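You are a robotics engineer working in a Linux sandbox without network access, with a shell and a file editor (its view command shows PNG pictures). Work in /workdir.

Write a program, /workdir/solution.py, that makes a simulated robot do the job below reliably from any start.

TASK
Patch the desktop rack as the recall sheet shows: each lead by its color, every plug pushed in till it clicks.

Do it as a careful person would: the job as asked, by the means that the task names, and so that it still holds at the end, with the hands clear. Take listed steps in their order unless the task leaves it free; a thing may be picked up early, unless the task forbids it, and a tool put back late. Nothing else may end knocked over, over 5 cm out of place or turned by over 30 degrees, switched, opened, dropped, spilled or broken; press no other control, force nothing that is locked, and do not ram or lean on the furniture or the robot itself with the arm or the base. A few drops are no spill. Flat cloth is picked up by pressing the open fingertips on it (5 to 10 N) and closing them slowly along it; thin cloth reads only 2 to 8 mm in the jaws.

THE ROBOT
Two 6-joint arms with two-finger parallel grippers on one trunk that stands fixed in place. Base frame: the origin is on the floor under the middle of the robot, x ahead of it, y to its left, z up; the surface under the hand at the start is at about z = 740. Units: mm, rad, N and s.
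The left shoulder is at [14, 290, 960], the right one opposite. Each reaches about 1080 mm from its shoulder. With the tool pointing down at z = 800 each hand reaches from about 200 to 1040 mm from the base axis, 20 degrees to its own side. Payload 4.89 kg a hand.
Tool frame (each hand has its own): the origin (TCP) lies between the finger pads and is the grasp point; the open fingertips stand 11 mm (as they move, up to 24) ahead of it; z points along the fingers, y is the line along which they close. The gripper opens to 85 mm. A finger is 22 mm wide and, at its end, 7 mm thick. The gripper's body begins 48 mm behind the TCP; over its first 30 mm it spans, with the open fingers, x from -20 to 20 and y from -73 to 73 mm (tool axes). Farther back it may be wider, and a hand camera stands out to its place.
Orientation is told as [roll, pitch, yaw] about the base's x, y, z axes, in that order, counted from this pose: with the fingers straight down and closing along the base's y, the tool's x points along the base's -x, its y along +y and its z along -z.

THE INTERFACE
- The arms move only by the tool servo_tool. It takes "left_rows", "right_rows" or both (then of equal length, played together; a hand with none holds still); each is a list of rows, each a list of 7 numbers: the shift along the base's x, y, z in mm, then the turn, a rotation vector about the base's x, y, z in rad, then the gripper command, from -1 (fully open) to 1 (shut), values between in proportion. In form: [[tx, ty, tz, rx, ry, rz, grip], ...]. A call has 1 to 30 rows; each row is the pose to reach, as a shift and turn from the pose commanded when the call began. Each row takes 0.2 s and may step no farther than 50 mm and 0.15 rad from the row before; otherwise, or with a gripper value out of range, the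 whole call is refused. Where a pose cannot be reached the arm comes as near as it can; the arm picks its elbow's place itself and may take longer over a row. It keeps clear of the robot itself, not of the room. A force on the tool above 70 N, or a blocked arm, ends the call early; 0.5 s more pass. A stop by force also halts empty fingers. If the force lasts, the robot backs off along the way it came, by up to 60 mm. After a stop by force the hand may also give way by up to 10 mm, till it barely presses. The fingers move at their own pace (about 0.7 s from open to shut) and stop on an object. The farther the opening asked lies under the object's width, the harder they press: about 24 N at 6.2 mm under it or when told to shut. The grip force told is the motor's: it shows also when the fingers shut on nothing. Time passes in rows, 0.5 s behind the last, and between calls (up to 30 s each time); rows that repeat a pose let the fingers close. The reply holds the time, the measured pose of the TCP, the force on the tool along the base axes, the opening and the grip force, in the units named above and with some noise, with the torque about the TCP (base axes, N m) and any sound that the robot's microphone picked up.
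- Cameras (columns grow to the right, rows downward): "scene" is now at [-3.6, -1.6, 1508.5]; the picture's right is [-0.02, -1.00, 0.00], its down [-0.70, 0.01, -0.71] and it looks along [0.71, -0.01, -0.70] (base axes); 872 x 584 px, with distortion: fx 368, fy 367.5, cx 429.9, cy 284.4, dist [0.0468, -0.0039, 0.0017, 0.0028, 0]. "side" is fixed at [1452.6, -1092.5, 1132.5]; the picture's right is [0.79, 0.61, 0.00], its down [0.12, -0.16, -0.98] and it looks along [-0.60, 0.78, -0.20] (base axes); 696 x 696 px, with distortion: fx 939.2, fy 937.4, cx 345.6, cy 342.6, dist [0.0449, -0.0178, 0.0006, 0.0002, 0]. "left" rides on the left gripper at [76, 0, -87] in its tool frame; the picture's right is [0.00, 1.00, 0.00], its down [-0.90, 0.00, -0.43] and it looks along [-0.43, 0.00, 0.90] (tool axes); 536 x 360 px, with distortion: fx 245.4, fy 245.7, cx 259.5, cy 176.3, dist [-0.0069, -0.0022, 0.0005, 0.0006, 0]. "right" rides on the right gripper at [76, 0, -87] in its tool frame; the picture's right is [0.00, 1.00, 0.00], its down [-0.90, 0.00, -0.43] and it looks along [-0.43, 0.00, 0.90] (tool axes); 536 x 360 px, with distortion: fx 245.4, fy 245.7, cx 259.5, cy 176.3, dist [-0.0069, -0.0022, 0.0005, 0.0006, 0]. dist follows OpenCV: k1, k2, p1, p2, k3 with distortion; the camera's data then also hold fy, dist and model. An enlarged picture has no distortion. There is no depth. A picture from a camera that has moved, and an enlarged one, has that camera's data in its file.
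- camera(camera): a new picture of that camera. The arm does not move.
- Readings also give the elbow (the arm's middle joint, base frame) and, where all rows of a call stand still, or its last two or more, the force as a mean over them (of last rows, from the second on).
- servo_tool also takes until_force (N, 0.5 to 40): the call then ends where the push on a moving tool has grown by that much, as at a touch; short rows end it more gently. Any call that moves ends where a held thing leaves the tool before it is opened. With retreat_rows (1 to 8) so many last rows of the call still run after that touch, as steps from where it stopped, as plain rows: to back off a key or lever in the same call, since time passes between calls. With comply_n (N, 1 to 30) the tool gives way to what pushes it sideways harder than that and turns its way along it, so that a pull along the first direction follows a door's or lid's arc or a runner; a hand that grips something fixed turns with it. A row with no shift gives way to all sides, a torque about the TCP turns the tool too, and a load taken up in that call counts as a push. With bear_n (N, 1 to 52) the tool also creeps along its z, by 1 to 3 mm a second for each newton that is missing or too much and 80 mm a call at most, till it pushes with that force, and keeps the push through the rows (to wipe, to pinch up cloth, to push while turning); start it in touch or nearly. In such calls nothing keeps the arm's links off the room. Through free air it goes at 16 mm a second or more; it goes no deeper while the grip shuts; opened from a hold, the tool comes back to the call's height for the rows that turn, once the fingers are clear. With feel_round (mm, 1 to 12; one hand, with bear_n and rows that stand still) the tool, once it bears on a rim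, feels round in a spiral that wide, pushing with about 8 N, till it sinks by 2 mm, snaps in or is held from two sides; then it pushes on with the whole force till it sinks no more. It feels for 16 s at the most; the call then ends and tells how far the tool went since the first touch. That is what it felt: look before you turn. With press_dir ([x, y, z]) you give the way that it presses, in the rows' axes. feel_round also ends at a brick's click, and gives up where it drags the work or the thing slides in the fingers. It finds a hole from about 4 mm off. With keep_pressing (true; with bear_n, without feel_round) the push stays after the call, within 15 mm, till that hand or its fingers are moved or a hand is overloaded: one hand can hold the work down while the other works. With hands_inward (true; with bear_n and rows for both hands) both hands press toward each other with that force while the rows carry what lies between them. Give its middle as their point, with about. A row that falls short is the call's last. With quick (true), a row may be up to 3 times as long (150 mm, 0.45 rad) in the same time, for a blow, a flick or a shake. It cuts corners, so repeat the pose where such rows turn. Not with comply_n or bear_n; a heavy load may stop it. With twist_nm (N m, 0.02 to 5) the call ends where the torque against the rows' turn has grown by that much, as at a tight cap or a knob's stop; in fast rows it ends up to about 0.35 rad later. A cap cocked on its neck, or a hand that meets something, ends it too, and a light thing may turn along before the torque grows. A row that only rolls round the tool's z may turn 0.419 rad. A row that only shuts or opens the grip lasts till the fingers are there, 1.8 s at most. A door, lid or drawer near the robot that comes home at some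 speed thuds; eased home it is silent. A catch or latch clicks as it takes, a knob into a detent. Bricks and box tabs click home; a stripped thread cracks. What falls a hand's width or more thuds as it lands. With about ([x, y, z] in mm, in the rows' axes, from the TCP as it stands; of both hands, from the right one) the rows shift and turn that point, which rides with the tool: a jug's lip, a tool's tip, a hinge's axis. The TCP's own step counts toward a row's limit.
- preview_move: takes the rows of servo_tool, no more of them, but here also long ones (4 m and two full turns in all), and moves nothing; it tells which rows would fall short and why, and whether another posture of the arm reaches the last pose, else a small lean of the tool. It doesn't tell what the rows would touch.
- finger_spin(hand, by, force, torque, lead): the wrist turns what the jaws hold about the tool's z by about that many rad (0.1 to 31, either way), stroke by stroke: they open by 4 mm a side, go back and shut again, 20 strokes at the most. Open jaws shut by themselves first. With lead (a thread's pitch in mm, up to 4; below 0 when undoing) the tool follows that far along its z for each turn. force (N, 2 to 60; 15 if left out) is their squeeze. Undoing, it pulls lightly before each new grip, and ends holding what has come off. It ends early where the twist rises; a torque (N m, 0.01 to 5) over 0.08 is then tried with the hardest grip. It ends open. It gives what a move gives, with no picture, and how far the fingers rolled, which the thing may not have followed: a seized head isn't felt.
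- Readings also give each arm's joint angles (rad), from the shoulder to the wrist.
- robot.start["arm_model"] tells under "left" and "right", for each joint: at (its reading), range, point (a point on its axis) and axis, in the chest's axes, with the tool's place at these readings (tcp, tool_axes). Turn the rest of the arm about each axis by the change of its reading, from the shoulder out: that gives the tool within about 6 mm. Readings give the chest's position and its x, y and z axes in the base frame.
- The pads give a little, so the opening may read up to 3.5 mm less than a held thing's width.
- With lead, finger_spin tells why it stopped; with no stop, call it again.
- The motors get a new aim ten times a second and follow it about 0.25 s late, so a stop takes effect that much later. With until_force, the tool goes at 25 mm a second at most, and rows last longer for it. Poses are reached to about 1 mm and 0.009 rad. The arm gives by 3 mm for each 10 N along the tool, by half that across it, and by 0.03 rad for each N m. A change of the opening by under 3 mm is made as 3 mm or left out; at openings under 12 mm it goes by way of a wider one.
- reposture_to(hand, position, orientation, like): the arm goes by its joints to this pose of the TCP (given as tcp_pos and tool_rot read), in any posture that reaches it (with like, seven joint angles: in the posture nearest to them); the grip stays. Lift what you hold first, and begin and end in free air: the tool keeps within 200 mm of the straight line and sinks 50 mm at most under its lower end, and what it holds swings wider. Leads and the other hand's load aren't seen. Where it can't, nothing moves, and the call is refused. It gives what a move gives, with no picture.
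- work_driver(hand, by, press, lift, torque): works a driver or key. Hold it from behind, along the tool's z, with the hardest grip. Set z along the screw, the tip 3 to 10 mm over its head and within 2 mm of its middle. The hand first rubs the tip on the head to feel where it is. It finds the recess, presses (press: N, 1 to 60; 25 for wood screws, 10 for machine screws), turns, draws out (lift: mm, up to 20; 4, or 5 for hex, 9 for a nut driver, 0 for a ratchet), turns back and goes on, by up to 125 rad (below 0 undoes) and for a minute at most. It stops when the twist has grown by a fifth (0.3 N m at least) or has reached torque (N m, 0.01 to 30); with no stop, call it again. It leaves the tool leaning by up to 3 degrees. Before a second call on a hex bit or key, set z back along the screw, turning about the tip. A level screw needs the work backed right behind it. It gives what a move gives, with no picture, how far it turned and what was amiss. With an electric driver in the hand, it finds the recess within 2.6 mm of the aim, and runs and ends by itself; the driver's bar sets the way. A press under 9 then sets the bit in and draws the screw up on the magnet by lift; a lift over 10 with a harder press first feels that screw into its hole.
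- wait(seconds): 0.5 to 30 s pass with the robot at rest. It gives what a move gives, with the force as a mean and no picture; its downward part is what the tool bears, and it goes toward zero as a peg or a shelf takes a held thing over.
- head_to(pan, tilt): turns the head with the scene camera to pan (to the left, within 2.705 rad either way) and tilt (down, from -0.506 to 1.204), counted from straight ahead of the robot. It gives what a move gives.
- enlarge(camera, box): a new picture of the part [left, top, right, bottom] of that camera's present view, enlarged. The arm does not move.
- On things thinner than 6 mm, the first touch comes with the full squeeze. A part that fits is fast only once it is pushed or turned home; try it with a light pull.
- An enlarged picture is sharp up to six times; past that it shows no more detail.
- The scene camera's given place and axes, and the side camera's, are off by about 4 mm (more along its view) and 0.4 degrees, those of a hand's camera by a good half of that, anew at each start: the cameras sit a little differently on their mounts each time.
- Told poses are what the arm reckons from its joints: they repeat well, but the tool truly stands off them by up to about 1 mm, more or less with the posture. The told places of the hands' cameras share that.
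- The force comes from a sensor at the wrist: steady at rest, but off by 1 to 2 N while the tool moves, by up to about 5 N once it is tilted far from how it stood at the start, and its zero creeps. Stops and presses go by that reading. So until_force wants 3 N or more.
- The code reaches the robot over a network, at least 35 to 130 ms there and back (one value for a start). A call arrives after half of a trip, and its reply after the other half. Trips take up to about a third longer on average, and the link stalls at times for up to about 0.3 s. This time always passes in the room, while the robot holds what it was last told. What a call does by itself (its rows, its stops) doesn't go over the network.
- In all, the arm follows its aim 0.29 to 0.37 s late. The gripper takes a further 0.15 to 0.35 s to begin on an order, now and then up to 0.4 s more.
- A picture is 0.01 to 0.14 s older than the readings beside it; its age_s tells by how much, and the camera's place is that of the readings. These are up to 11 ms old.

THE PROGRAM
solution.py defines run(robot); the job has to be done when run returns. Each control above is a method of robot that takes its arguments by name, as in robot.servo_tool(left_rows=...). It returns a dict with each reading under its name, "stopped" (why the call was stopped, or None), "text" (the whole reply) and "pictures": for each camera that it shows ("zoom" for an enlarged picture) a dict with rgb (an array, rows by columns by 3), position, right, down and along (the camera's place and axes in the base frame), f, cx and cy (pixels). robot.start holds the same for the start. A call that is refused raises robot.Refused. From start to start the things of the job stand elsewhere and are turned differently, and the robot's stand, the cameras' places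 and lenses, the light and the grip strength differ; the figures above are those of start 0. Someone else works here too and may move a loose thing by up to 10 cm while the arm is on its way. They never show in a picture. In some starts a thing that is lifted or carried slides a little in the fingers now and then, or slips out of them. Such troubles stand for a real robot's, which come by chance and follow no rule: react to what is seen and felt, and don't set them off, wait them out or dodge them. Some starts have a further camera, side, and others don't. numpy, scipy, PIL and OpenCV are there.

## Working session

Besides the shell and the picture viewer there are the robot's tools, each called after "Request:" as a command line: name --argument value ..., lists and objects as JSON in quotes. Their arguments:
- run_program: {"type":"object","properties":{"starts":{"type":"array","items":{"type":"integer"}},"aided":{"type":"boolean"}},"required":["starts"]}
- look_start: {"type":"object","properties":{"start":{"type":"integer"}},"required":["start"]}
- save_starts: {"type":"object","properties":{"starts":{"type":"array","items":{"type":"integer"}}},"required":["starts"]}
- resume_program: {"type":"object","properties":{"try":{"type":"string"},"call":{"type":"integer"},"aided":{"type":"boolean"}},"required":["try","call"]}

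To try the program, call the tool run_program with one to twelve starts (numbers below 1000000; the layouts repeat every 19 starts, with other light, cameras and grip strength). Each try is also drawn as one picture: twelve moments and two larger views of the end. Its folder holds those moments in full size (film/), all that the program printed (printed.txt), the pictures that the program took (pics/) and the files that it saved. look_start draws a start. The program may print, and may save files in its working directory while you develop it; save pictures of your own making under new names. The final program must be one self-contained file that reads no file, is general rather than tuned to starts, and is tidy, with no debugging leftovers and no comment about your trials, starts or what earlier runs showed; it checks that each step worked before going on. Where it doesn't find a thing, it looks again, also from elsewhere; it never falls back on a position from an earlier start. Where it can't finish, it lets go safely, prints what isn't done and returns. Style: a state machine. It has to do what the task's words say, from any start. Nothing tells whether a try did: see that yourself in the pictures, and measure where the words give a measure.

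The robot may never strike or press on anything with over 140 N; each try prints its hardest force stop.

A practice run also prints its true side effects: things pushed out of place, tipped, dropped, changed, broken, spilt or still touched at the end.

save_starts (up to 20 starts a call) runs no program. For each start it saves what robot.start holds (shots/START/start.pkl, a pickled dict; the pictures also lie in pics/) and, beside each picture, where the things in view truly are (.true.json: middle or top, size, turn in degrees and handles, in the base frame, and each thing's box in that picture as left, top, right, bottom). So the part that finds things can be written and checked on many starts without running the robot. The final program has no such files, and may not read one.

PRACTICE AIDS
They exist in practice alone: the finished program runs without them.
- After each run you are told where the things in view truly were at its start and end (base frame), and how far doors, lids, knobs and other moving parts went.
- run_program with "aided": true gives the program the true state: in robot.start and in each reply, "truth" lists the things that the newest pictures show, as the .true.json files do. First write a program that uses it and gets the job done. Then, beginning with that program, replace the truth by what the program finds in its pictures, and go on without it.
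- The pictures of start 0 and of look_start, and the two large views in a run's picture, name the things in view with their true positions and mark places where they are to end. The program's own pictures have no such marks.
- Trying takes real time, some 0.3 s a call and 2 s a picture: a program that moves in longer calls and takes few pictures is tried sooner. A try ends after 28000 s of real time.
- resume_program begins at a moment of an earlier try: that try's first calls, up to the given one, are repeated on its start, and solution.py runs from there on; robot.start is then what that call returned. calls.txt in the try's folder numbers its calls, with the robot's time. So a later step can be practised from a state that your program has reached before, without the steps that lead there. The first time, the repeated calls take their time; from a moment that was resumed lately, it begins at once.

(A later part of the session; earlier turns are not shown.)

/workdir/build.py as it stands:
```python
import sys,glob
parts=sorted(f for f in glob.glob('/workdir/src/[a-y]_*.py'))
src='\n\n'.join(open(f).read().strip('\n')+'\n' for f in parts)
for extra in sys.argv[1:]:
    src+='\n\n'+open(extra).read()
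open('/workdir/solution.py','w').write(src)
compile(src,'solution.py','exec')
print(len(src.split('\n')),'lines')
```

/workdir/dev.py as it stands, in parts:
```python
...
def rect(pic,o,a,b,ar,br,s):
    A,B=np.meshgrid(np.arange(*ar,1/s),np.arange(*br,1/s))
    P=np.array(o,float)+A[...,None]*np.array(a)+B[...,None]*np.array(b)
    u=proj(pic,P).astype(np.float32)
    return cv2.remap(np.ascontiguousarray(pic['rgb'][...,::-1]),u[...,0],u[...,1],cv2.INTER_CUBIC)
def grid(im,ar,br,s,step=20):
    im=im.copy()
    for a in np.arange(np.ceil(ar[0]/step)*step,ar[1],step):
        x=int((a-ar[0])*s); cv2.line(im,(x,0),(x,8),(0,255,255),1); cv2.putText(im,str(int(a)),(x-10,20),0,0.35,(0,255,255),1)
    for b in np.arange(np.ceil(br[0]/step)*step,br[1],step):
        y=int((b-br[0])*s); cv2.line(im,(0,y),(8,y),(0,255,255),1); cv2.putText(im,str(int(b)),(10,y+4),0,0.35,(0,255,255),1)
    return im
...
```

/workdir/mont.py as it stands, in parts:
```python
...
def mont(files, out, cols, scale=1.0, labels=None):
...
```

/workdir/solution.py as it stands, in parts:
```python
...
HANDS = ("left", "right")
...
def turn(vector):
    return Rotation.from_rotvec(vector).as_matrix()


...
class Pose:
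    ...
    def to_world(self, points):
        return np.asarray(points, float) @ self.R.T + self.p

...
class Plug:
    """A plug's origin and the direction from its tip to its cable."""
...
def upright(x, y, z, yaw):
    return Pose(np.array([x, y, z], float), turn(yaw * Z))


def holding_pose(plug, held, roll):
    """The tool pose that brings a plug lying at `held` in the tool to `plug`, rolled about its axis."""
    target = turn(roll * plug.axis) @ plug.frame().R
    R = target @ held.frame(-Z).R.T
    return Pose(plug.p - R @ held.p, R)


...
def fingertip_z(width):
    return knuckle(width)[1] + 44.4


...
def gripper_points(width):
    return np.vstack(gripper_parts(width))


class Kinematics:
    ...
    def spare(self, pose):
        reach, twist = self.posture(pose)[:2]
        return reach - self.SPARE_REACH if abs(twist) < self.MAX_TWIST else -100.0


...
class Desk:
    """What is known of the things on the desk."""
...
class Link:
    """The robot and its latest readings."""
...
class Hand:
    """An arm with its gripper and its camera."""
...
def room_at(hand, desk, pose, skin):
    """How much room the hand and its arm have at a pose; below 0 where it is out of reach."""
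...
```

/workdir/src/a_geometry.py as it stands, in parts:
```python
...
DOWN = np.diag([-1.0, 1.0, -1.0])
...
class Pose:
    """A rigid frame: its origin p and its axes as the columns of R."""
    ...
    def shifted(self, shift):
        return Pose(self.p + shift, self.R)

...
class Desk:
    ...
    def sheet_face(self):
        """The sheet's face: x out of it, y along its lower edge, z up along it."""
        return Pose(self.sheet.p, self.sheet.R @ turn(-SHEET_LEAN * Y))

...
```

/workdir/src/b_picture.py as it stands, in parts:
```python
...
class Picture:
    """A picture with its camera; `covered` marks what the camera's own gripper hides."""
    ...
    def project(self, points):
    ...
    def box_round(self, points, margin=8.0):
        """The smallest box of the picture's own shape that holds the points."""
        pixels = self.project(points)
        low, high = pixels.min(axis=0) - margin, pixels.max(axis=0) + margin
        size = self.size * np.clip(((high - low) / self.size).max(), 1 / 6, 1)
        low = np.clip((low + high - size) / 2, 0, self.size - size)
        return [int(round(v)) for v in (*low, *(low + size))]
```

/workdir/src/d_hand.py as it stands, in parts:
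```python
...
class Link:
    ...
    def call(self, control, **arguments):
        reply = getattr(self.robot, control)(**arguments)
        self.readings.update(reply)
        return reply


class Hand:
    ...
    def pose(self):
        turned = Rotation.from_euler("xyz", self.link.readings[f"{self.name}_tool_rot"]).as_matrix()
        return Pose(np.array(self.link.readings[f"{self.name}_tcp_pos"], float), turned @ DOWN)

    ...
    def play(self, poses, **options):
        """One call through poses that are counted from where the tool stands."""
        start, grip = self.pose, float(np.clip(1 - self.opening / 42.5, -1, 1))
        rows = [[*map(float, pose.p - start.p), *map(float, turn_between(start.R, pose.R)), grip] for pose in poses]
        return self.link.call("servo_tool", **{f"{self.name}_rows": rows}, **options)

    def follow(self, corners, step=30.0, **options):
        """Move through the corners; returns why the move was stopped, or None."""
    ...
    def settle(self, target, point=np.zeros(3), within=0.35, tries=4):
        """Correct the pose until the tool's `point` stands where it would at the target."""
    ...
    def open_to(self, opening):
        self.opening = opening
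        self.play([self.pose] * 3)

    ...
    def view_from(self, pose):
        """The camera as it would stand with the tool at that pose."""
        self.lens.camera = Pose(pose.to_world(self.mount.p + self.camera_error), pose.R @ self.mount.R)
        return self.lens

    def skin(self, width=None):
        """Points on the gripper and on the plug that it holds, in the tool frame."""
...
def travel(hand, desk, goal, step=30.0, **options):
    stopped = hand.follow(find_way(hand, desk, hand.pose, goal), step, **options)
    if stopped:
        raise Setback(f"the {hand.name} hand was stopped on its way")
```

```bash
cd /workdir && cat exp_data.py dev.py mont.py showlog.py
```

```text
import pickle
def run(robot):
    link=Link(robot); H={n:Hand(link,n) for n in HANDS}; log=[]
    truth={}
    def snap(h,tag,points=None):
        if h=='scene': r=link.call('camera',camera='scene'); data=r['pictures']['scene']
        elif points is None: r=link.call('camera',camera=h.name); data=r['pictures'][h.name]
        else: r=link.call('enlarge',camera=h.name,box=h.view_from(h.pose).box_round(points)); data=r['pictures']['zoom']
        T=r.get('truth',[]); T=T['things'] if isinstance(T,dict) else T
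        for t in T: truth[t['name']]=t
        e=dict(tag=tag,data=data,truth=T)
        if h!='scene': e.update(hand=h.name,p=h.pose.p,R=h.pose.R,width=h.width)
        log.append(e); return T
    for h in H.values(): h.follow([Pose(np.array([*h.pose.p[:2],1130]),DOWN),Pose(np.array([560,h.side*480,1130]),DOWN)])
    snap('scene','scene')
    for h in H.values():
        h.follow([Pose(np.array([740,h.side*200,1130]),DOWN)]); snap(h,'lookout')
    T0=robot.start['truth']; T0=T0['things'] if isinstance(T0,dict) else T0
    w=min([t['centre'] for t in T0 if t['name']=='white plug'],key=lambda c:c[1])
    sx,sy=round((w[0]-174)/50-.5)*50+25,round((w[1]-255)/50)*50
    H['left'].follow([Pose(np.array([560,480,1130]),DOWN)])
    h=H['right']; h.follow([within_reach(h,Pose(np.array([sx+150,sy-150,1060]),DOWN))]); snap(h,'rack')
    if 'desktop rack' not in truth:
        h.follow([within_reach(h,Pose(np.array([sx+215,sy-130,960]),turn(-0.3*Y)@DOWN))]); snap(h,'rack')
        if 'desktop rack' not in truth: truth['desktop rack']=dict(centre=[sx+165,sy,786],yaw=90); print('guess rack')
        h.follow([h.pose.shifted([-100,0,100])])
    rk=truth['desktop rack']
    desk=Desk(upright(*rk['centre'][:2],740,np.radians(rk['yaw']-90)),upright(sx+96,sy,740,0))
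    # sheet view
    face=desk.sheet_face(); pts=face.to_world([[0,y,z] for y in (-215,215) for z in (140,290)])
    best=None
    for yaw in np.radians([-150,-120,-90,90,120,150,0]):
        for x,y,z,lean in itertools.product((120,160,200,240),(-200,-130,-60,0),(1000,1060,1120),(0,-.25,.25)):
            P=Pose(np.array([sx+x,sy+y,z],float),turn(lean*Y)@turn(yaw*Z)@DOWN)
            v=h.view_from(P); px=v.project(pts)
            if not (np.all(px>10) and np.all(px<[526,330])): continue
            d=v.camera.p-pts; q=(d@face.R[:,0]/np.linalg.norm(d,axis=1)**2).min()
            if (best is None or q>best[0]) and h.arm.spare(P)>0 and room_at(h,desk,P,h.skin())>25: best=(q,P,np.degrees(yaw),x,y,z,lean)
    print('sheet view',best[0],best[2:])
    travel(h,desk,best[1]); snap(h,'sheet'); snap(h,'sheetzoom',pts)
    travel(h,desk,Pose(np.array([560,-480,1130.]),DOWN))
    seed=int(robot.start['left_tcp_pos'][0]*10)
    for h,col,j in ((H['left'],['white','blue'][seed%2],[8,9][seed%2]),(H['right'],['red','yellow','green'][seed%3],[0,1,2][seed%3])):
        t=max([t for t in T0 if t['name']==col+' plug'],key=lambda t:h.side*t['centre'][1]*(1 if col=='red' else -1))
        yaw=np.radians(t['yaw']-90); ax=np.array([np.cos(yaw),np.sin(yaw),0]); plug=Plug(np.array([*t['centre'][:2],751.3])-6*ax,ax)
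        over=within_reach(h,Pose(plug.p+[50,0,150],DOWN)); travel(h,desk,over); snap(h,'tray')
        for w_ in (85,24):
            h.open_to(w_)
            for s in ((-1,),(1,)) if w_==85 else ((-1,1),):
                snap(h,'finger',h.pose.to_world([[x,k*(w_/2+y),fingertip_z(w_)-z] for x in (-11,11) for y in (0,8) for z in (0,12) for k in s]))
        far=desk.rack.p[0]>800
        tilt=np.radians(11 if far else 0); dd=27 if far else 23
        a=turn(tilt*Y)@(-X); held=Plug(np.array([0,0,fingertip_z(13)-(5.8-11*np.sin(tilt))])-dd*a,a)
        G=holding_pose(plug,held,0)
        travel(h,desk,G.shifted(25*Z)); h.settle(G.shifted(25*Z)); snap(h,'hover',plug.at(np.array([-36,50])))
        h.follow([G],step=6); h.settle(G); h.open_to(0); h.held=held
        snap(h,'grasp',plug.at(np.array([-36,50])))
        for roll in np.radians([0,8,16,24]):
            P=holding_pose(desk.jack(j,35),held,-h.side*roll)
            if h.arm.spare(P.shifted(30*Z))>3: break
        else: print('no reach'); h.open_to(24); h.held=None; h.follow([h.pose.shifted(100*Z)]); continue
        h.follow([h.pose.shifted(45*Z)],step=12)
        travel(h,desk,P.shifted(30*Z),step=14); snap(h,'look'); snap(h,'held',h.pose.to_world(held.at(np.array([-36,50]))))
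        h.follow([P],step=8); h.settle(P); snap(h,'pre')
        n=desk.rack.R[:,0]
        st=h.follow([P.shifted(-12*n)],step=3,until_force=5)
        if st: print(col,'blocked',(P.p-h.pose.p)@n); h.follow([P]); h.follow([P.shifted(25*Z)]); travel(h,desk,G.shifted(40*Z),step=14); h.follow([G.shifted(1*Z)],step=6)
        else:
            r=h.play([h.pose.shifted(-k*n) for k in np.linspace(4,28.5,7)]); print(col,'pushed',(P.p-h.pose.p)@n,h.force,'snap' in r['text'],np.degrees(roll),h.arm.posture(P)[0])
            h.play([h.pose.shifted(n*(h.force@n)/2.5)])
        h.open_to(20); h.held=None; h.follow([h.pose.shifted([5,0,45])],step=15); snap(h,'after')
        travel(h,desk,over); snap(h,'tray2')
        travel(h,desk,Pose(np.array([560,h.side*480,1130.]),DOWN))
    pickle.dump(log,open('log.pkl','wb'))
import numpy as np, cv2, pickle, json
def proj(pic,P):
    P=np.asarray(P,float); d=P-np.asarray(pic['position'])
    z=d@np.asarray(pic['along']); x=d@np.asarray(pic['right'])/z; y=d@np.asarray(pic['down'])/z
    if 'dist' in pic:
        k1,k2,p1,p2,k3=pic['dist']; r2=x*x+y*y; g=1+r2*(k1+r2*(k2+r2*k3))
        x,y=x*g+2*p1*x*y+p2*(r2+2*x*x), y*g+p1*(r2+2*y*y)+2*p2*x*y
    u=np.stack([pic['f']*x+pic['cx'],pic.get('fy',pic['f'])*y+pic['cy']],-1)
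    u[z<=0]=-1e4
    return u
def rect(pic,o,a,b,ar,br,s):
    A,B=np.meshgrid(np.arange(*ar,1/s),np.arange(*br,1/s))
    P=np.array(o,float)+A[...,None]*np.array(a)+B[...,None]*np.array(b)
    u=proj(pic,P).astype(np.float32)
    return cv2.remap(np.ascontiguousarray(pic['rgb'][...,::-1]),u[...,0],u[...,1],cv2.INTER_CUBIC)
def grid(im,ar,br,s,step=20):
    im=im.copy()
    for a in np.arange(np.ceil(ar[0]/step)*step,ar[1],step):
        x=int((a-ar[0])*s); cv2.line(im,(x,0),(x,8),(0,255,255),1); cv2.putText(im,str(int(a)),(x-10,20),0,0.35,(0,255,255),1)
    for b in np.arange(np.ceil(br[0]/step)*step,br[1],step):
        y=int((b-br[0])*s); cv2.line(im,(0,y),(8,y),(0,255,255),1); cv2.putText(im,str(int(b)),(10,y+4),0,0.35,(0,255,255),1)
    return im
def loadpic(base):
    p=json.load(open(base+'.json')); p['rgb']=cv2.imread(base+'.png')[...,::-1].copy()
    for k in ('position','right','down','along'): p[k]=np.array(p[k])
    return p
import sys, cv2, numpy as np
def mont(files, out, cols, scale=1.0, labels=None):
    ims=[cv2.imread(f) if isinstance(f,str) else f for f in files]
    ims=[cv2.resize(i,None,fx=scale,fy=scale,interpolation=cv2.INTER_AREA if scale<1 else cv2.INTER_CUBIC) if scale!=1 else i.copy() for i in ims]
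    h=max(i.shape[0] for i in ims); w=max(i.shape[1] for i in ims)
    rows=(len(ims)+cols-1)//cols
    M=np.zeros((rows*h,cols*w,3),np.uint8)
    for k,i in enumerate(ims):
        r,c=divmod(k,cols); M[r*h:r*h+i.shape[0],c*w:c*w+i.shape[1]]=i
        lab=labels[k] if labels else (files[k][-28:] if isinstance(files[k],str) else str(k))
        cv2.putText(M,str(lab),(c*w+3,r*h+14),cv2.FONT_HERSHEY_SIMPLEX,0.45,(0,255,255),1)
    cv2.imwrite(out,M)
if __name__=='__main__':
    mont(sys.argv[4:],sys.argv[1],int(sys.argv[2]),float(sys.argv[3]))
import sys,pickle,cv2,numpy as np
from mont import mont
L=pickle.load(open(sys.argv[1]+'/log.pkl','rb'))
tags=sys.argv[2].split(',') if len(sys.argv)>2 and sys.argv[2]!='all' else None
sel=[(i,e) for i,e in enumerate(L) if (tags is None and e['tag']!='scene') or (tags and e['tag'] in tags)]
mont([cv2.resize(e['data']['rgb'][...,::-1],(536,360)) for i,e in sel],'view/m.png',int(sys.argv[3]) if len(sys.argv)>3 else 5,float(sys.argv[4]) if len(sys.argv)>4 else 0.7,[f"{i} {e['tag']}" for i,e in sel])
```

View /workdir/start0/pics/000_scene.png

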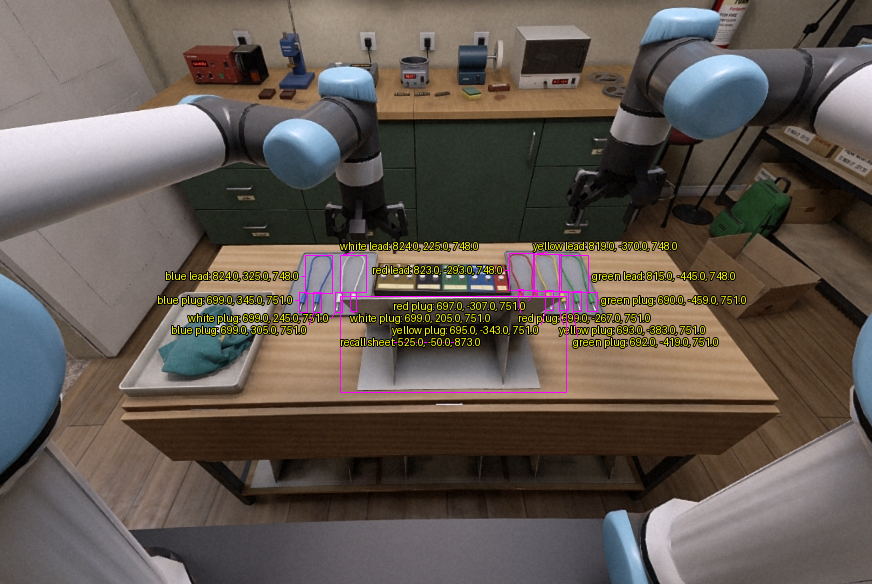

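View /workdir/start0/pics/000_side.png

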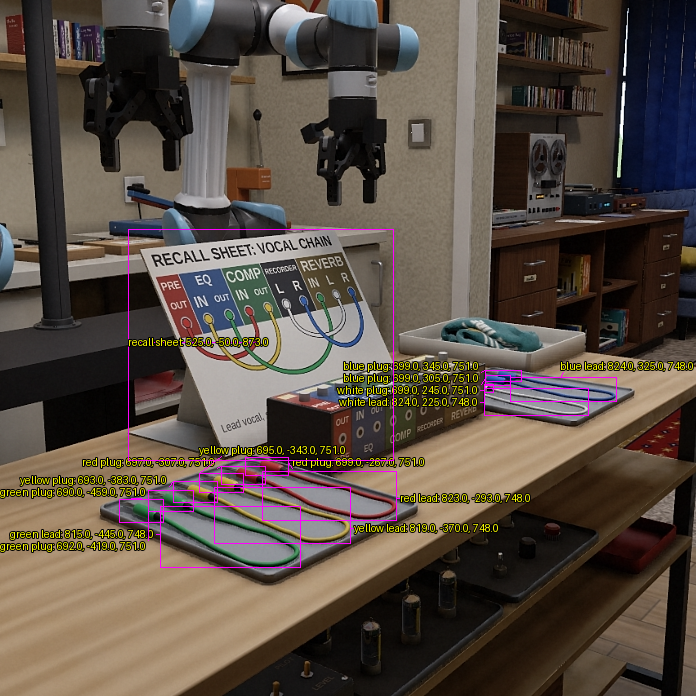

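```bash
cd /workdir && python3 showlog.py runs/008_start0 all 4 0.85
```

```text
(no output)
```

View /workdir/view/m.png

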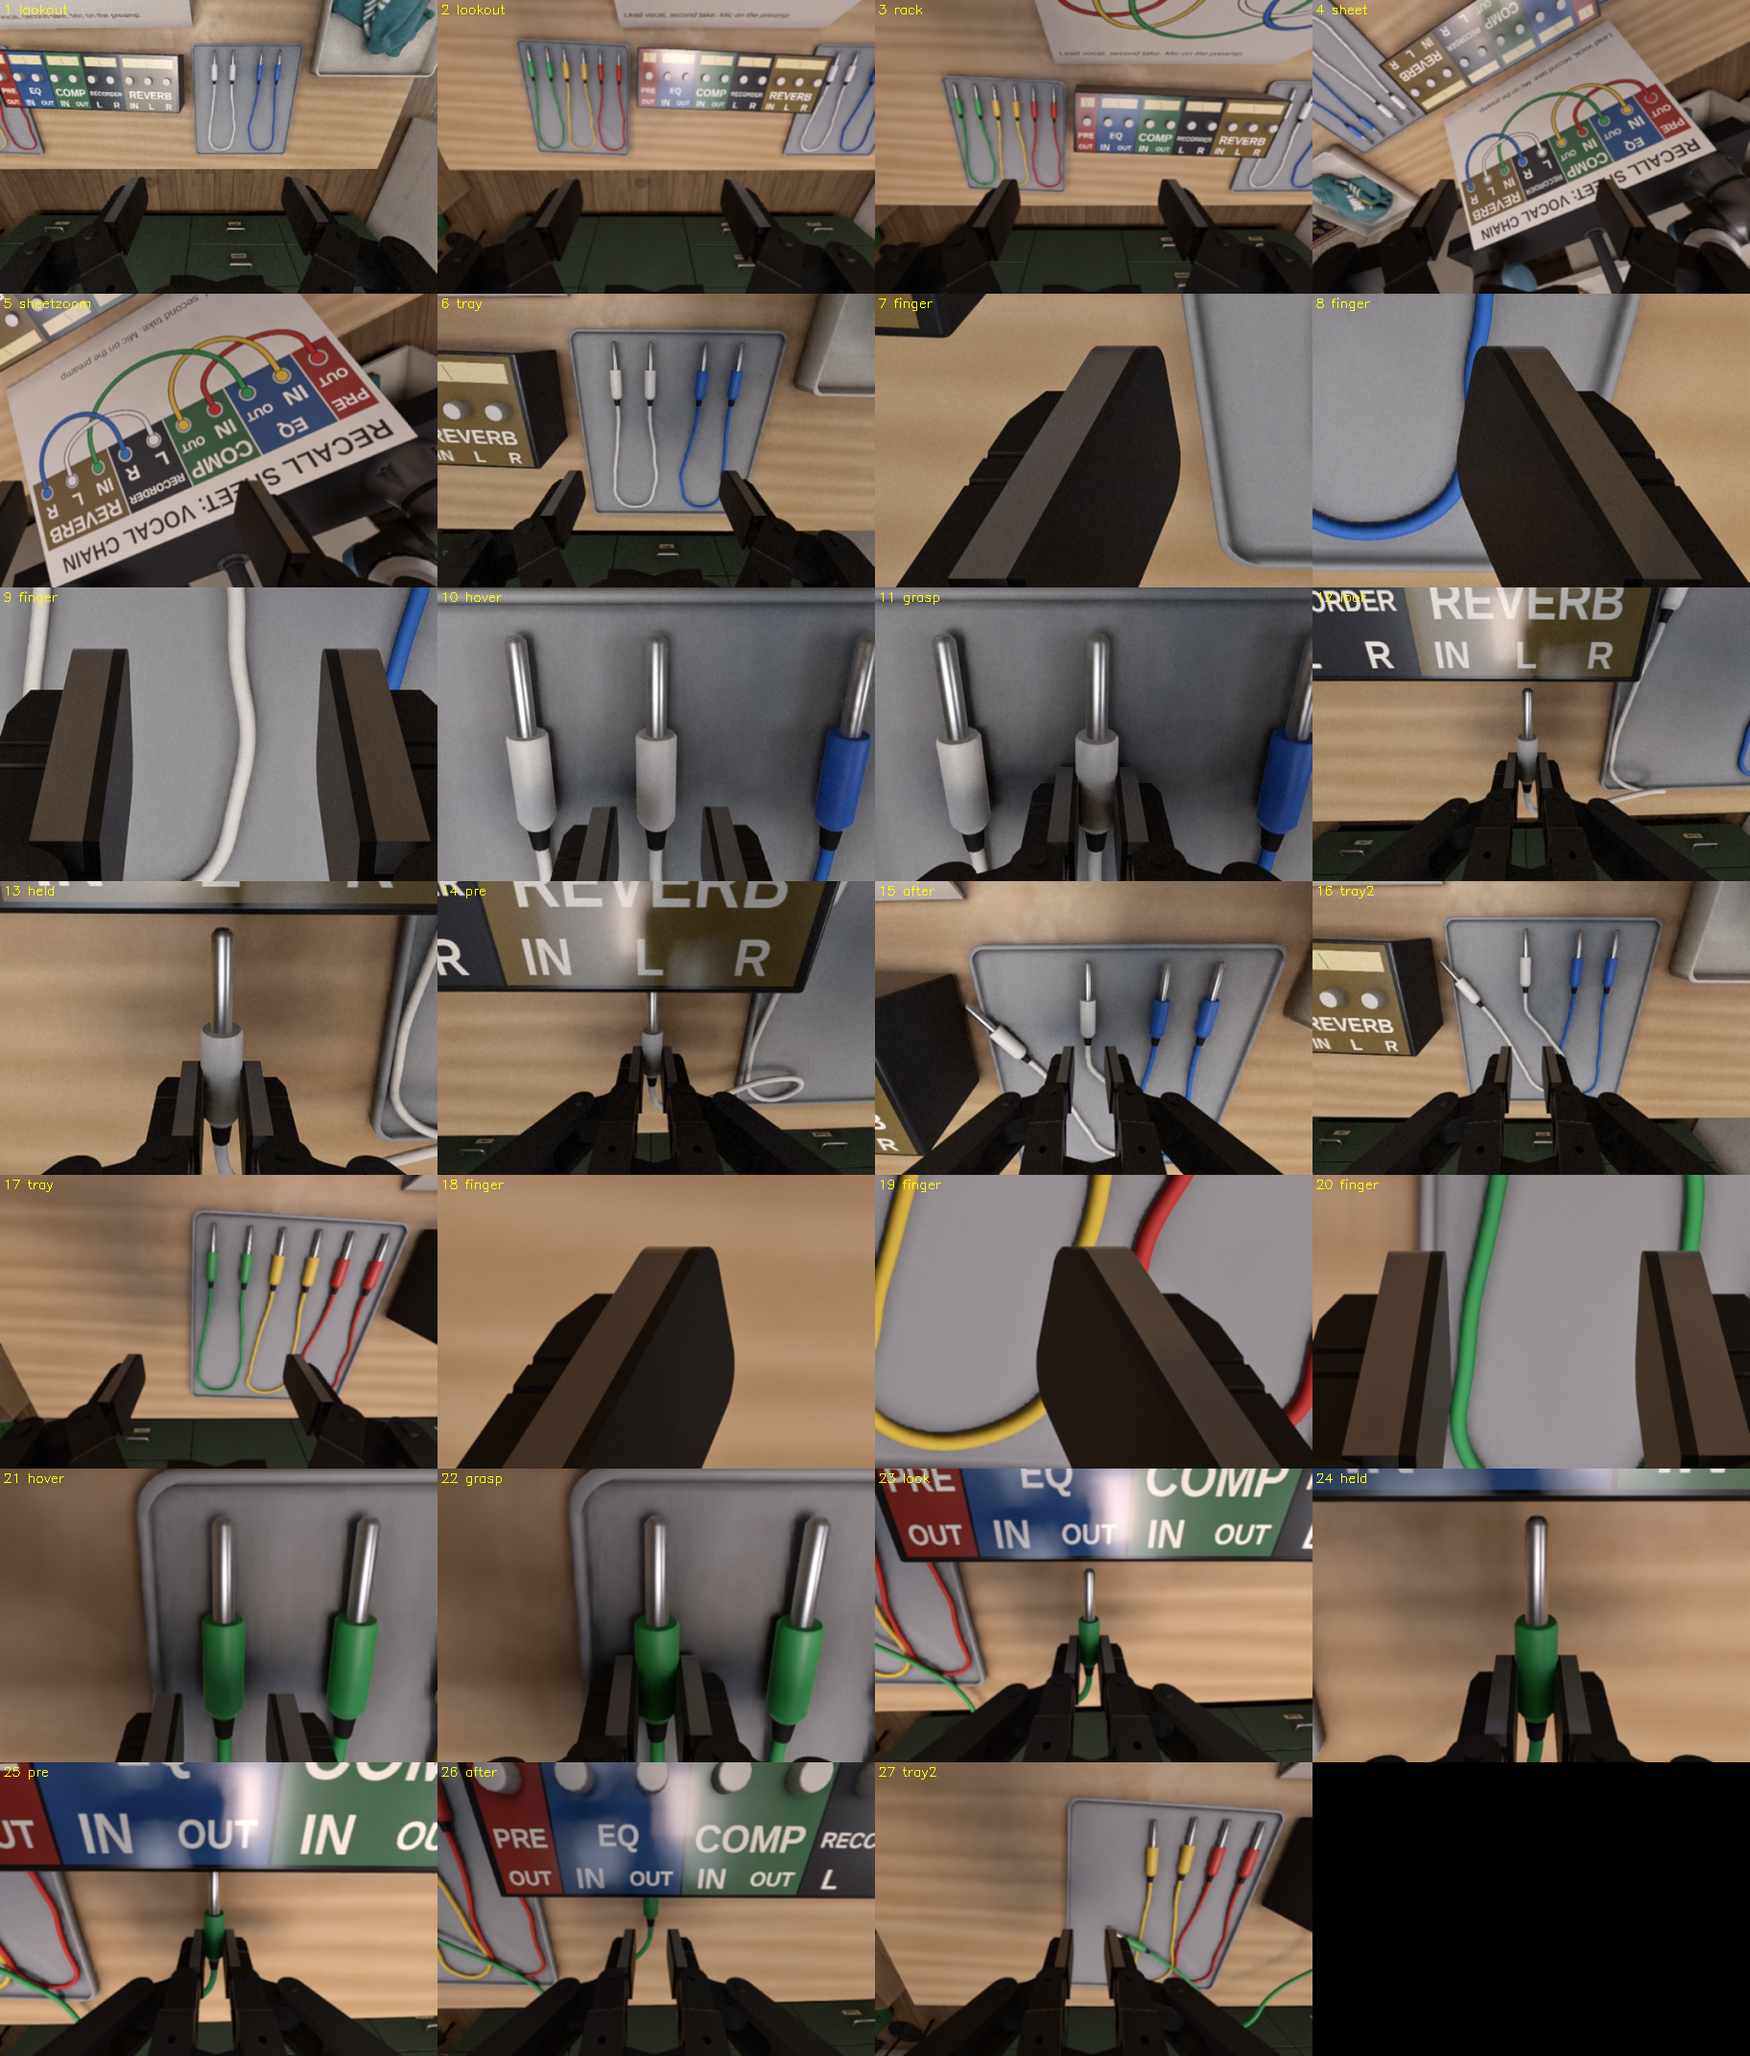

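```bash
cd /workdir && cat > t_handover.py <<'EOF'
import pickle, sys
exec(open('solution.py').read().split('import pickle')[0])
st=pickle.load(open('shots/4/start.pkl','rb'))
class R: start=st
link=Link(R); H={n:Hand(link,n) for n in HANDS}
def held_at(tilt,d,depth=None):
    a=turn(tilt*Y)@(-X); return Plug(np.array([0,0,fingertip_z(13)-(5.8-11*np.sin(abs(tilt)))])-d*a,a)
for (sx,sy,rx) in ((675,100,840),(675,-50,840),(675,0,840),(625,-105,790)):
    desk=Desk(upright(rx,sy,740,0),upright(sx+96,sy,740,0))
    res=[]
    for rg,rr,tg,tr,gap,y,z,yaw in itertools.product((35,45,55),(35,45,55),(0,13),(5,13),(35,),(-60,0,60),(830,860),(0,)):
        plug=Plug(np.array([rx+55+gap,y,z],float),turn(np.radians(yaw)*Z)@X)
        G=holding_pose(plug,held_at(np.radians(tg),-16),np.radians(rg)); T=holding_pose(plug,held_at(np.radians(tr),28),-np.radians(rr))
        g=G.to_world(gripper_points(6)); t=T.to_world(gripper_points(26))
        mutual=cKDTree(g).query(t)[0].min()
        rooms=(room_at(H['right'],desk,G,gripper_points(6)),room_at(H['left'],desk,T,gripper_points(26)))
        res.append((min(mutual,*rooms),round(mutual,1),np.round(rooms,0),round(H['right'].arm.spare(G)),round(H['left'].arm.spare(T)),rg,rr,tg,tr,y,z))
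    res.sort(key=lambda r:-r[0]); print(sx,sy)
    for r in res[:6]: print('  ',r[1:])
EOF
python3 t_handover.py
```

```text
675 100
   (np.float64(23.1), array([28., 53.]), 46, 22, 35, 45, 13, 5, 60, 860)
   (np.float64(23.1), array([27., 46.]), 58, 12, 45, 35, 13, 5, 60, 860)
   (np.float64(23.1), array([28., 52.]), 46, 30, 35, 55, 13, 5, 60, 860)
   (np.float64(23.1), array([26., 46.]), 65, 12, 55, 35, 13, 5, 60, 860)
   (np.float64(23.1), array([27., 53.]), 58, 22, 45, 45, 13, 5, 60, 860)
   (np.float64(22.8), array([27., 52.]), 58, 30, 45, 55, 13, 5, 60, 860)
675 -50
   (np.float64(23.1), array([28., 56.]), 69, 8, 35, 45, 13, 5, 0, 860)
   (np.float64(23.1), array([25., 56.]), 46, 22, 35, 45, 13, 5, 60, 860)
   (np.float64(23.1), array([28., 52.]), 87, -2, 35, 55, 13, 5, -60, 860)
   (np.float64(23.1), array([28., 52.]), 69, 16, 35, 55, 13, 5, 0, 860)
   (np.float64(23.1), array([25., 52.]), 46, 30, 35, 55, 13, 5, 60, 860)
   (np.float64(23.1), array([27., 56.]), 80, 8, 45, 45, 13, 5, 0, 860)
675 0
   (np.float64(23.1), array([28., 56.]), 69, 8, 35, 45, 13, 5, 0, 860)
   (np.float64(23.1), array([28., 56.]), 46, 22, 35, 45, 13, 5, 60, 860)
   (np.float64(23.1), array([27., 57.]), 58, 12, 45, 35, 13, 5, 60, 860)
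   (np.float64(23.1), array([28., 52.]), 87, -2, 35, 55, 13, 5, -60, 860)
   (np.float64(23.1), array([28., 52.]), 69, 16, 35, 55, 13, 5, 0, 860)
   (np.float64(23.1), array([28., 52.]), 46, 30, 35, 55, 13, 5, 60, 860)
625 -105
   (np.float64(23.1), array([28., 56.]), 116, 56, 35, 45, 13, 5, 0, 860)
   (np.float64(23.1), array([28., 56.]), 92, 72, 35, 45, 13, 5, 60, 860)
   (np.float64(23.1), array([28., 56.]), 136, 36, 35, 45, 13, 5, -60, 860)
   (np.float64(23.1), array([27., 57.]), 128, 43, 45, 35, 13, 5, 0, 860)
   (np.float64(23.1), array([27., 57.]), 147, 22, 45, 35, 13, 5, -60, 860)
   (np.float64(23.1), array([24., 57.]), 105, 60, 45, 35, 13, 5, 60, 860)
```

```bash
cd /workdir && cat > exp_ho.py <<'EOF'
import pickle
def held_at(tilt,d):
    a=turn(tilt*Y)@(-X); return Plug(np.array([0,0,fingertip_z(13)-(5.8-11*np.sin(abs(tilt)))])-d*a,a)
def run(robot):
    link=Link(robot); H={n:Hand(link,n) for n in HANDS}; log=[]
    def snap(h,tag,points=None):
        if h=='scene': r=link.call('camera',camera='scene'); data=r['pictures']['scene']
        elif points is None: r=link.call('camera',camera=h.name); data=r['pictures'][h.name]
        else: r=link.call('enlarge',camera=h.name,box=h.view_from(h.pose).box_round(points)); data=r['pictures']['zoom']
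        T=r.get('truth',[]); T=T['things'] if isinstance(T,dict) else T
        e=dict(tag=tag,data=data,truth=T)
        if h!='scene': e.update(hand=h.name,p=h.pose.p,R=h.pose.R,width=h.width)
        log.append(e); return T
    for h in H.values(): h.follow([Pose(np.array([*h.pose.p[:2],1130]),DOWN),Pose(np.array([560,h.side*480,1130]),DOWN)])
    snap('scene','scene')
    for h in H.values():
        h.follow([Pose(np.array([740,h.side*200,1130]),DOWN)]); snap(h,'lookout')
    T0=robot.start['truth']; T0=T0['things'] if isinstance(T0,dict) else T0
    w=min([t['centre'] for t in T0 if t['name']=='white plug'],key=lambda c:c[1])
    sx,sy=round((w[0]-174)/50-.5)*50+25,round((w[1]-255)/50)*50
    print(sx,sy)
    desk=Desk(upright(sx+165,sy,740,0),upright(sx+96,sy,740,0))
    H['left'].follow([Pose(np.array([560,480,1130]),DOWN)])
    h=H['right']
    face=desk.sheet_face(); pts=face.to_world([[0,y,z] for y in (-200,0,200) for z in (150,280)])
    views=[]
    for yaw in np.radians([-160,-140,-120,-90,90,120,140,160,0]):
        best=None
        for x,y,z,lean,roll in itertools.product((0,40,80,120,160,200),(-400,-330,-260,-200,-130,-60,0),(900,1000,1080,1160),(0,-.25,-.5,.25),(0,.3,.6)):
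            P=Pose(np.array([sx+x,sy+y,z],float),turn(roll*X)@turn(lean*Y)@turn(yaw*Z)@DOWN)
            v=h.view_from(P); px=v.project(pts)
            if not (np.all(px>10) and np.all(px<[526,230])): continue
            d=v.camera.p-pts; q=(d@face.R[:,0]/np.linalg.norm(d,axis=1)**3).min()*1e6
            if (best is None or q>best[0]) and h.arm.spare(P)>0 and room_at(h,desk,P,h.skin())>25: best=(q,P,np.degrees(yaw),x,y,z,lean,roll)
        if best: print('sheet view',np.round(best[0],2),best[2:]); views.append(best)
    views.sort(key=lambda b:-b[0])
    for best in [views[0]]+[b for b in views[1:] if b[2]==0]:
        travel(h,desk,best[1]); snap(h,'sheet'); snap(h,'sheetzoom',pts)
    travel(h,desk,Pose(np.array([560,-480,1130.]),DOWN))
    g,t=H['right'],H['left']
    g.open_to(6); t.open_to(26)
    plug=Plug(np.array([sx+165+55+35,40,860.]),X)
    for rg,rr in ((45,45),(35,35),(55,55)):
        G=holding_pose(plug,held_at(np.radians(13),-16),np.radians(rg)); T=holding_pose(plug,held_at(np.radians(9),28),-np.radians(rr))
        travel(g,desk,G); g.settle(G)
        S=T.shifted(-80*T.R[:,2]); travel(t,desk,S); snap(t,'ho')
        rows=[[*map(float,T.R[:,2]*k),0,0,0,0.39] for k in np.arange(5,85,5)]
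        print(rg,rr,link.call('preview_move',left_rows=rows)['text'][:400])
        r=t.play([S.shifted(T.R[:,2]*k) for k in np.arange(5,85,5)]); print(r['stopped'],r['text'][:300],'miss',t.pose.p-T.p,g.pose.p-G.p,t.force)
        snap(t,'ho'); snap(g,'ho')
        t.follow([S.shifted([0,80,0])])
    pickle.dump(log,open('log.pkl','wb'))
EOF
python3 build.py exp_ho.py
```

```text
541 lines
```

Request:
run_program --starts '[4]' --aided true

```text
start 4: the program ran to its end; ended at 82 s after 49 calls; force stops 0; side effects: none; picture: runs/010_start4/film.png
truly, at the start (base frame, mm): red lead middle [980.0, -143.0, 748.0]; red plug middle [855.0, -163.0, 751.0], turned 90.0 degrees; red plug middle [855.0, -123.0, 751.0], turned 90.0 degrees; yellow lead middle [981.0, -219.0, 748.0]; yellow plug middle [856.0, -239.0, 751.0], turned 90.0 degrees; yellow plug middle [855.0, -199.0, 751.0], turned 90.0 degrees; green lead middle [981.0, -295.0, 748.0]; green plug middle [856.0, -315.0, 751.0], turned 90.0 degrees; green plug middle [856.0, -275.0, 751.0], turned 90.0 degrees; white lead middle [974.0, 375.0, 748.0]; white plug middle [849.0, 355.0, 751.0], turned 90.0 degrees; white plug middle [849.0, 395.0, 751.0], turned 90.0 degrees; blue lead middle [974.0, 475.0, 748.0]; blue plug middle [849.0, 455.0, 751.0], turned 90.0 degrees; blue plug middle [849.0, 495.0, 751.0], turned 90.0 degrees; recall sheet middle [675.0, 100.0, 873.0], turned 90.0 degrees
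truly, at the end (base frame, mm): red lead middle [980.0, -143.0, 748.0]; red plug middle [855.0, -163.0, 751.0], turned 90.0 degrees; red plug middle [855.0, -123.0, 751.0], turned 90.0 degrees; yellow lead middle [981.0, -219.0, 748.0]; yellow plug middle [856.0, -239.0, 751.0], turned 90.0 degrees; yellow plug middle [855.0, -199.0, 751.0], turned 90.0 degrees; green lead middle [981.0, -295.0, 748.0]; green plug middle [856.0, -315.0, 751.0], turned 90.0 degrees; green plug middle [856.0, -275.0, 751.0], turned 90.0 degrees; white lead middle [974.0, 375.0, 748.0]; white plug middle [849.0, 355.0, 751.0], turned 90.0 degrees; white plug middle [849.0, 395.0, 751.0], turned 90.0 degrees; blue lead middle [974.0, 475.0, 748.0]; blue plug middle [849.0, 455.0, 751.0], turned 90.0 degrees; blue plug middle [849.0, 495.0, 751.0], turned 90.0 degrees; desktop rack middle [840.0, 100.0, 786.0], turned 90.0 degrees
675 100
sheet view 1.59 (np.float64(-160.0), 80, -200, 1160, 0.25, 0.6)
sheet view 1.61 (np.float64(-140.0), 80, -200, 1160, 0.25, 0.6)
sheet view 0.66 (np.float64(-119.99999999999999), 0, -260, 1160, -0.5, 0.6)
sheet view 0.88 (np.float64(90.0), 160, -260, 1160, 0, 0.6)
sheet view 1.03 (np.float64(119.99999999999999), 80, -200, 1160, 0, 0.6)
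sheet view 2.04 (np.float64(140.0), 120, -130, 1080, 0.25, 0.6)
sheet view 2.95 (np.float64(160.0), 40, -60, 1080, 0.25, 0.3)
sheet view 1.32 (np.float64(0.0), 80, -130, 1080, 0.25, 0.3)
45 45 every row is in reach
None time: 55.1
left_tcp_pos: [955.7, 54.3, 874.7]
left_tool_rot: [-0.791, -0.112, 0.112]
left_contact_force: [-0.3, -0.5, 0.7]
left_ft_torque: [0.1, 0.04, 0.04]
left_width: 26.0
left_grasp_force: 0.1
left_joint angles: [0.073, 1.192, 0.0, 0.641, 2.122, 0.817, 0.253]
left_elbow: [453.0, 384.0, 1116.9]
ri miss [0.87750981 0.11401855 0.51401855] [-0.16123389 -0.08603151  0.18603151] [-0.3 -0.5  0.7]
35 35 every row is in reach
None time: 65.4
left_tcp_pos: [955.5, 51.3, 875.6]
left_tool_rot: [-0.616, -0.127, 0.091]
left_contact_force: [0.1, -1.0, 0.8]
left_ft_torque: [0.16, 0.06, 0.03]
left_width: 26.0
left_grasp_force: 0.0
left_joint angles: [0.113, 1.197, 0.0, 0.552, 2.014, 0.995, 0.243]
left_elbow: [452.2, 368.8, 1114.9]
ri miss [ 0.67750981 -0.20709469 -0.83383434] [-0.16123389  0.17314452 -0.11379288] [ 0.1 -1.   0.8]
55 55 every row is in reach
None time: 79.5
left_tcp_pos: [955.1, 57.2, 872.2]
left_tool_rot: [-0.965, -0.089, 0.123]
left_contact_force: [-0.4, -0.8, 0.9]
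left_ft_torque: [0.15, 0.07, 0.08]
left_width: 26.0
left_grasp_force: 0.0
left_joint angles: [0.038, 1.216, 0.0, 0.688, 2.215, 0.639, 0.272]
left_elbow: [457.9, 398.0, 1106.8]
r miss [0.27750981 0.76616566 0.69290531] [0.13876611 0.11379288 0.02685548] [-0.4 -0.8  0.9]
```

```bash
cd /workdir && python3 showlog.py runs/010_start4 all 4 0.85
```

```text
(no output)
```

View /workdir/view/m.png

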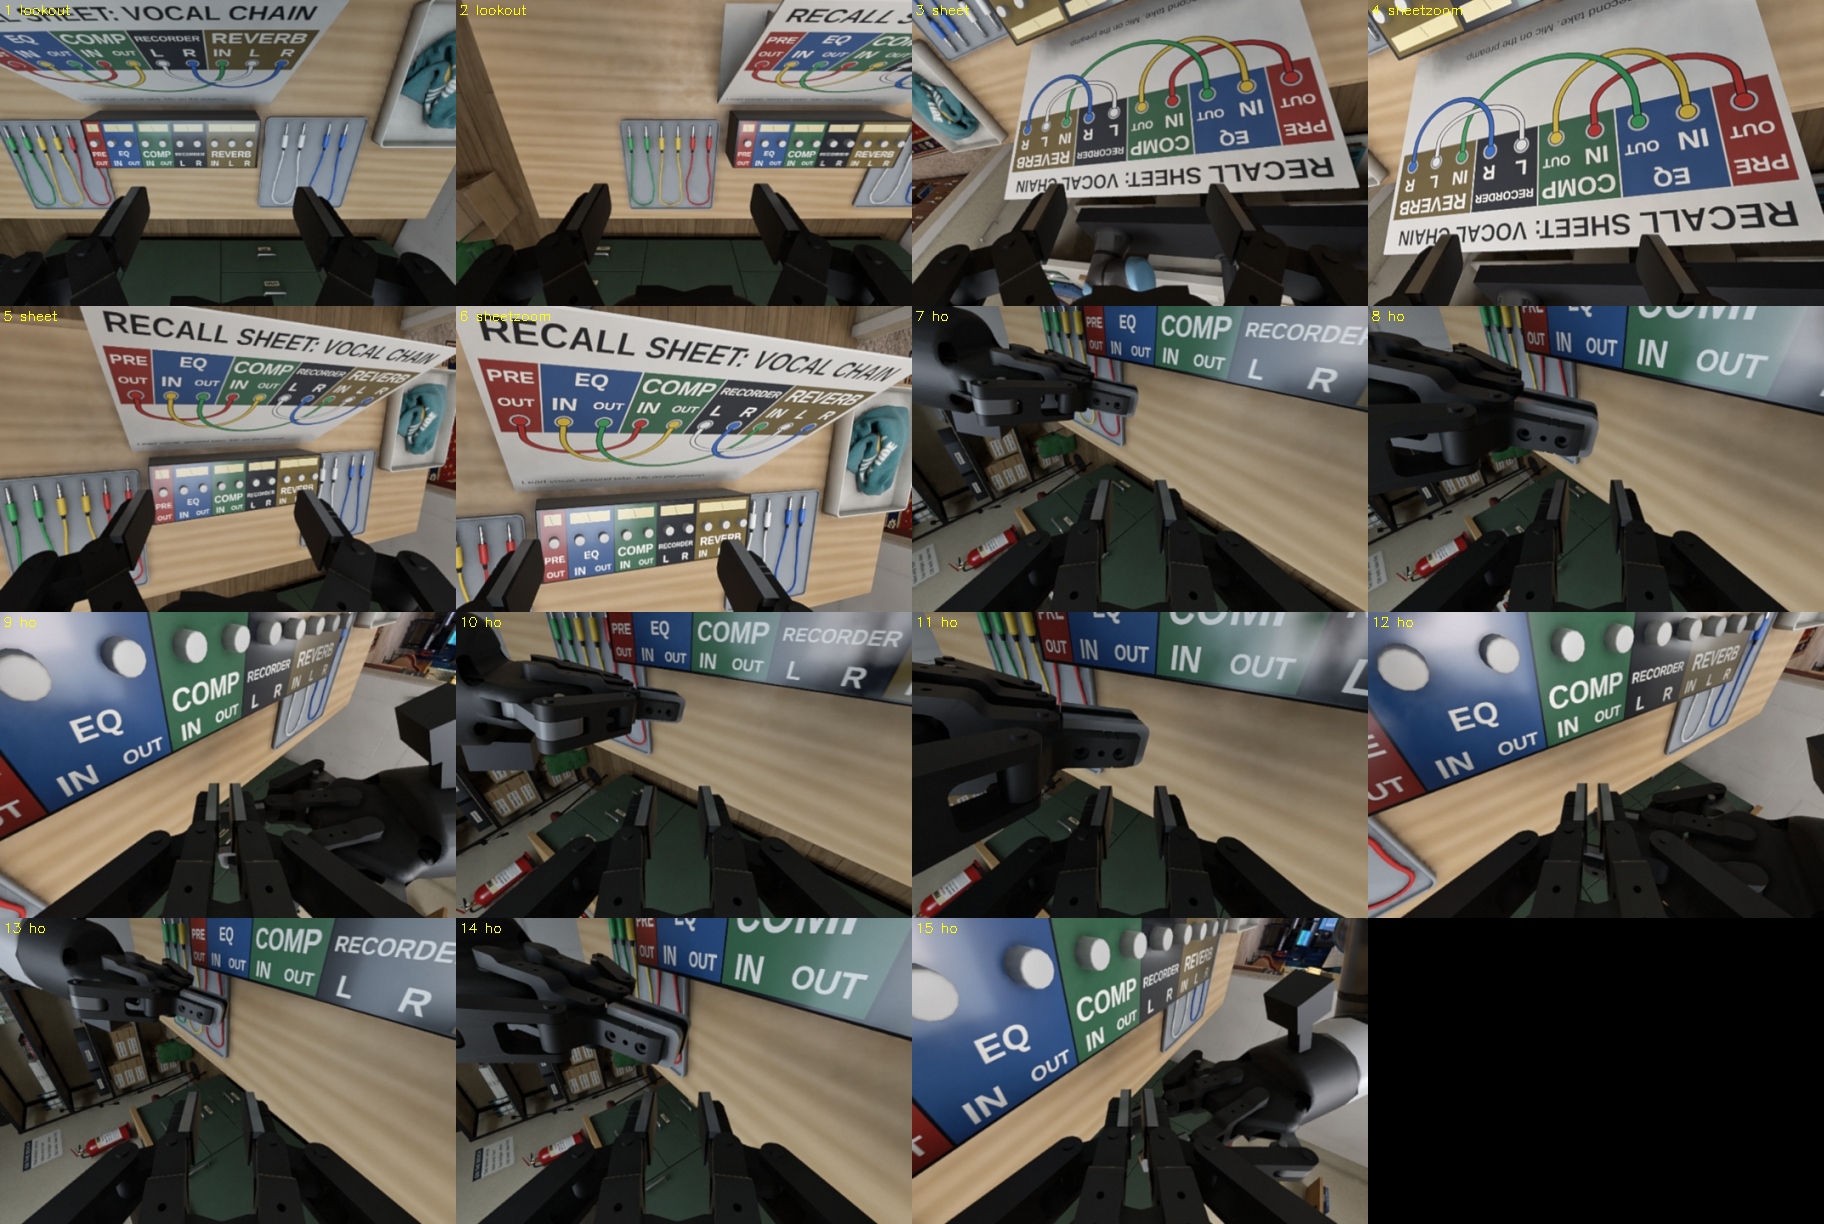

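```bash
cd /workdir && cat > common.py <<'EOF'
import pickle, sys, glob, time
src='\n\n'.join(open(f).read() for f in sorted(glob.glob('/workdir/src/[a-y]_*.py')))
exec(compile(src,'src','exec'),globals())
from mont import mont
LAY={0:(525,-50),1:(625,-105),2:(525,50),3:(575,-50),4:(675,100),5:(525,50),6:(625,-50),7:(575,-50),8:(675,0),9:(575,-50),10:(675,50),11:(625,50),12:(675,-50),13:(575,100),14:(525,-50),15:(625,0),16:(575,50),17:(675,50),18:(675,100)}
def loadlog(run): return pickle.load(open(f'/workdir/runs/{run}/log.pkl','rb'))
def pic_of(e,corr=np.zeros(3)):
    if 'p' in e: return Picture(e['data'],e['R']@corr,Pose(e['p'],e['R']),e['width'])
    return Picture(e['data'])
def bgr(rgb): return np.ascontiguousarray(np.clip(rgb,0,255).astype(np.uint8)[...,::-1])
EOF
cat > t_sheet.py <<'EOF'
from common import *
import dev
ims=[];labs=[]
for run,lay in (('010_start4',4),('008_start0',0),('009_start1',1),('009_start5',5)):
    L=loadlog(run); sx,sy=LAY[lay]
    desk=Desk(None,upright(sx+96,sy,740,0)); f=desk.sheet_face()
    for e in L:
        if e['tag']=='sheet' or (e['tag']=='lookout' and lay==4 and e['hand']=='left'):
            o=f.to_world([0,0,320]); im=dev.rect(e['data'],o,f.R[:,1],-f.R[:,2],(-230,230),(0,340),1.3)
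            ims.append(dev.grid(im,(-230,230),(0,340),1.3,40)); labs.append(run)
mont(ims,'view/m.png',3,1,labs)
EOF
python3 t_sheet.py
```

```text
(no output)
```

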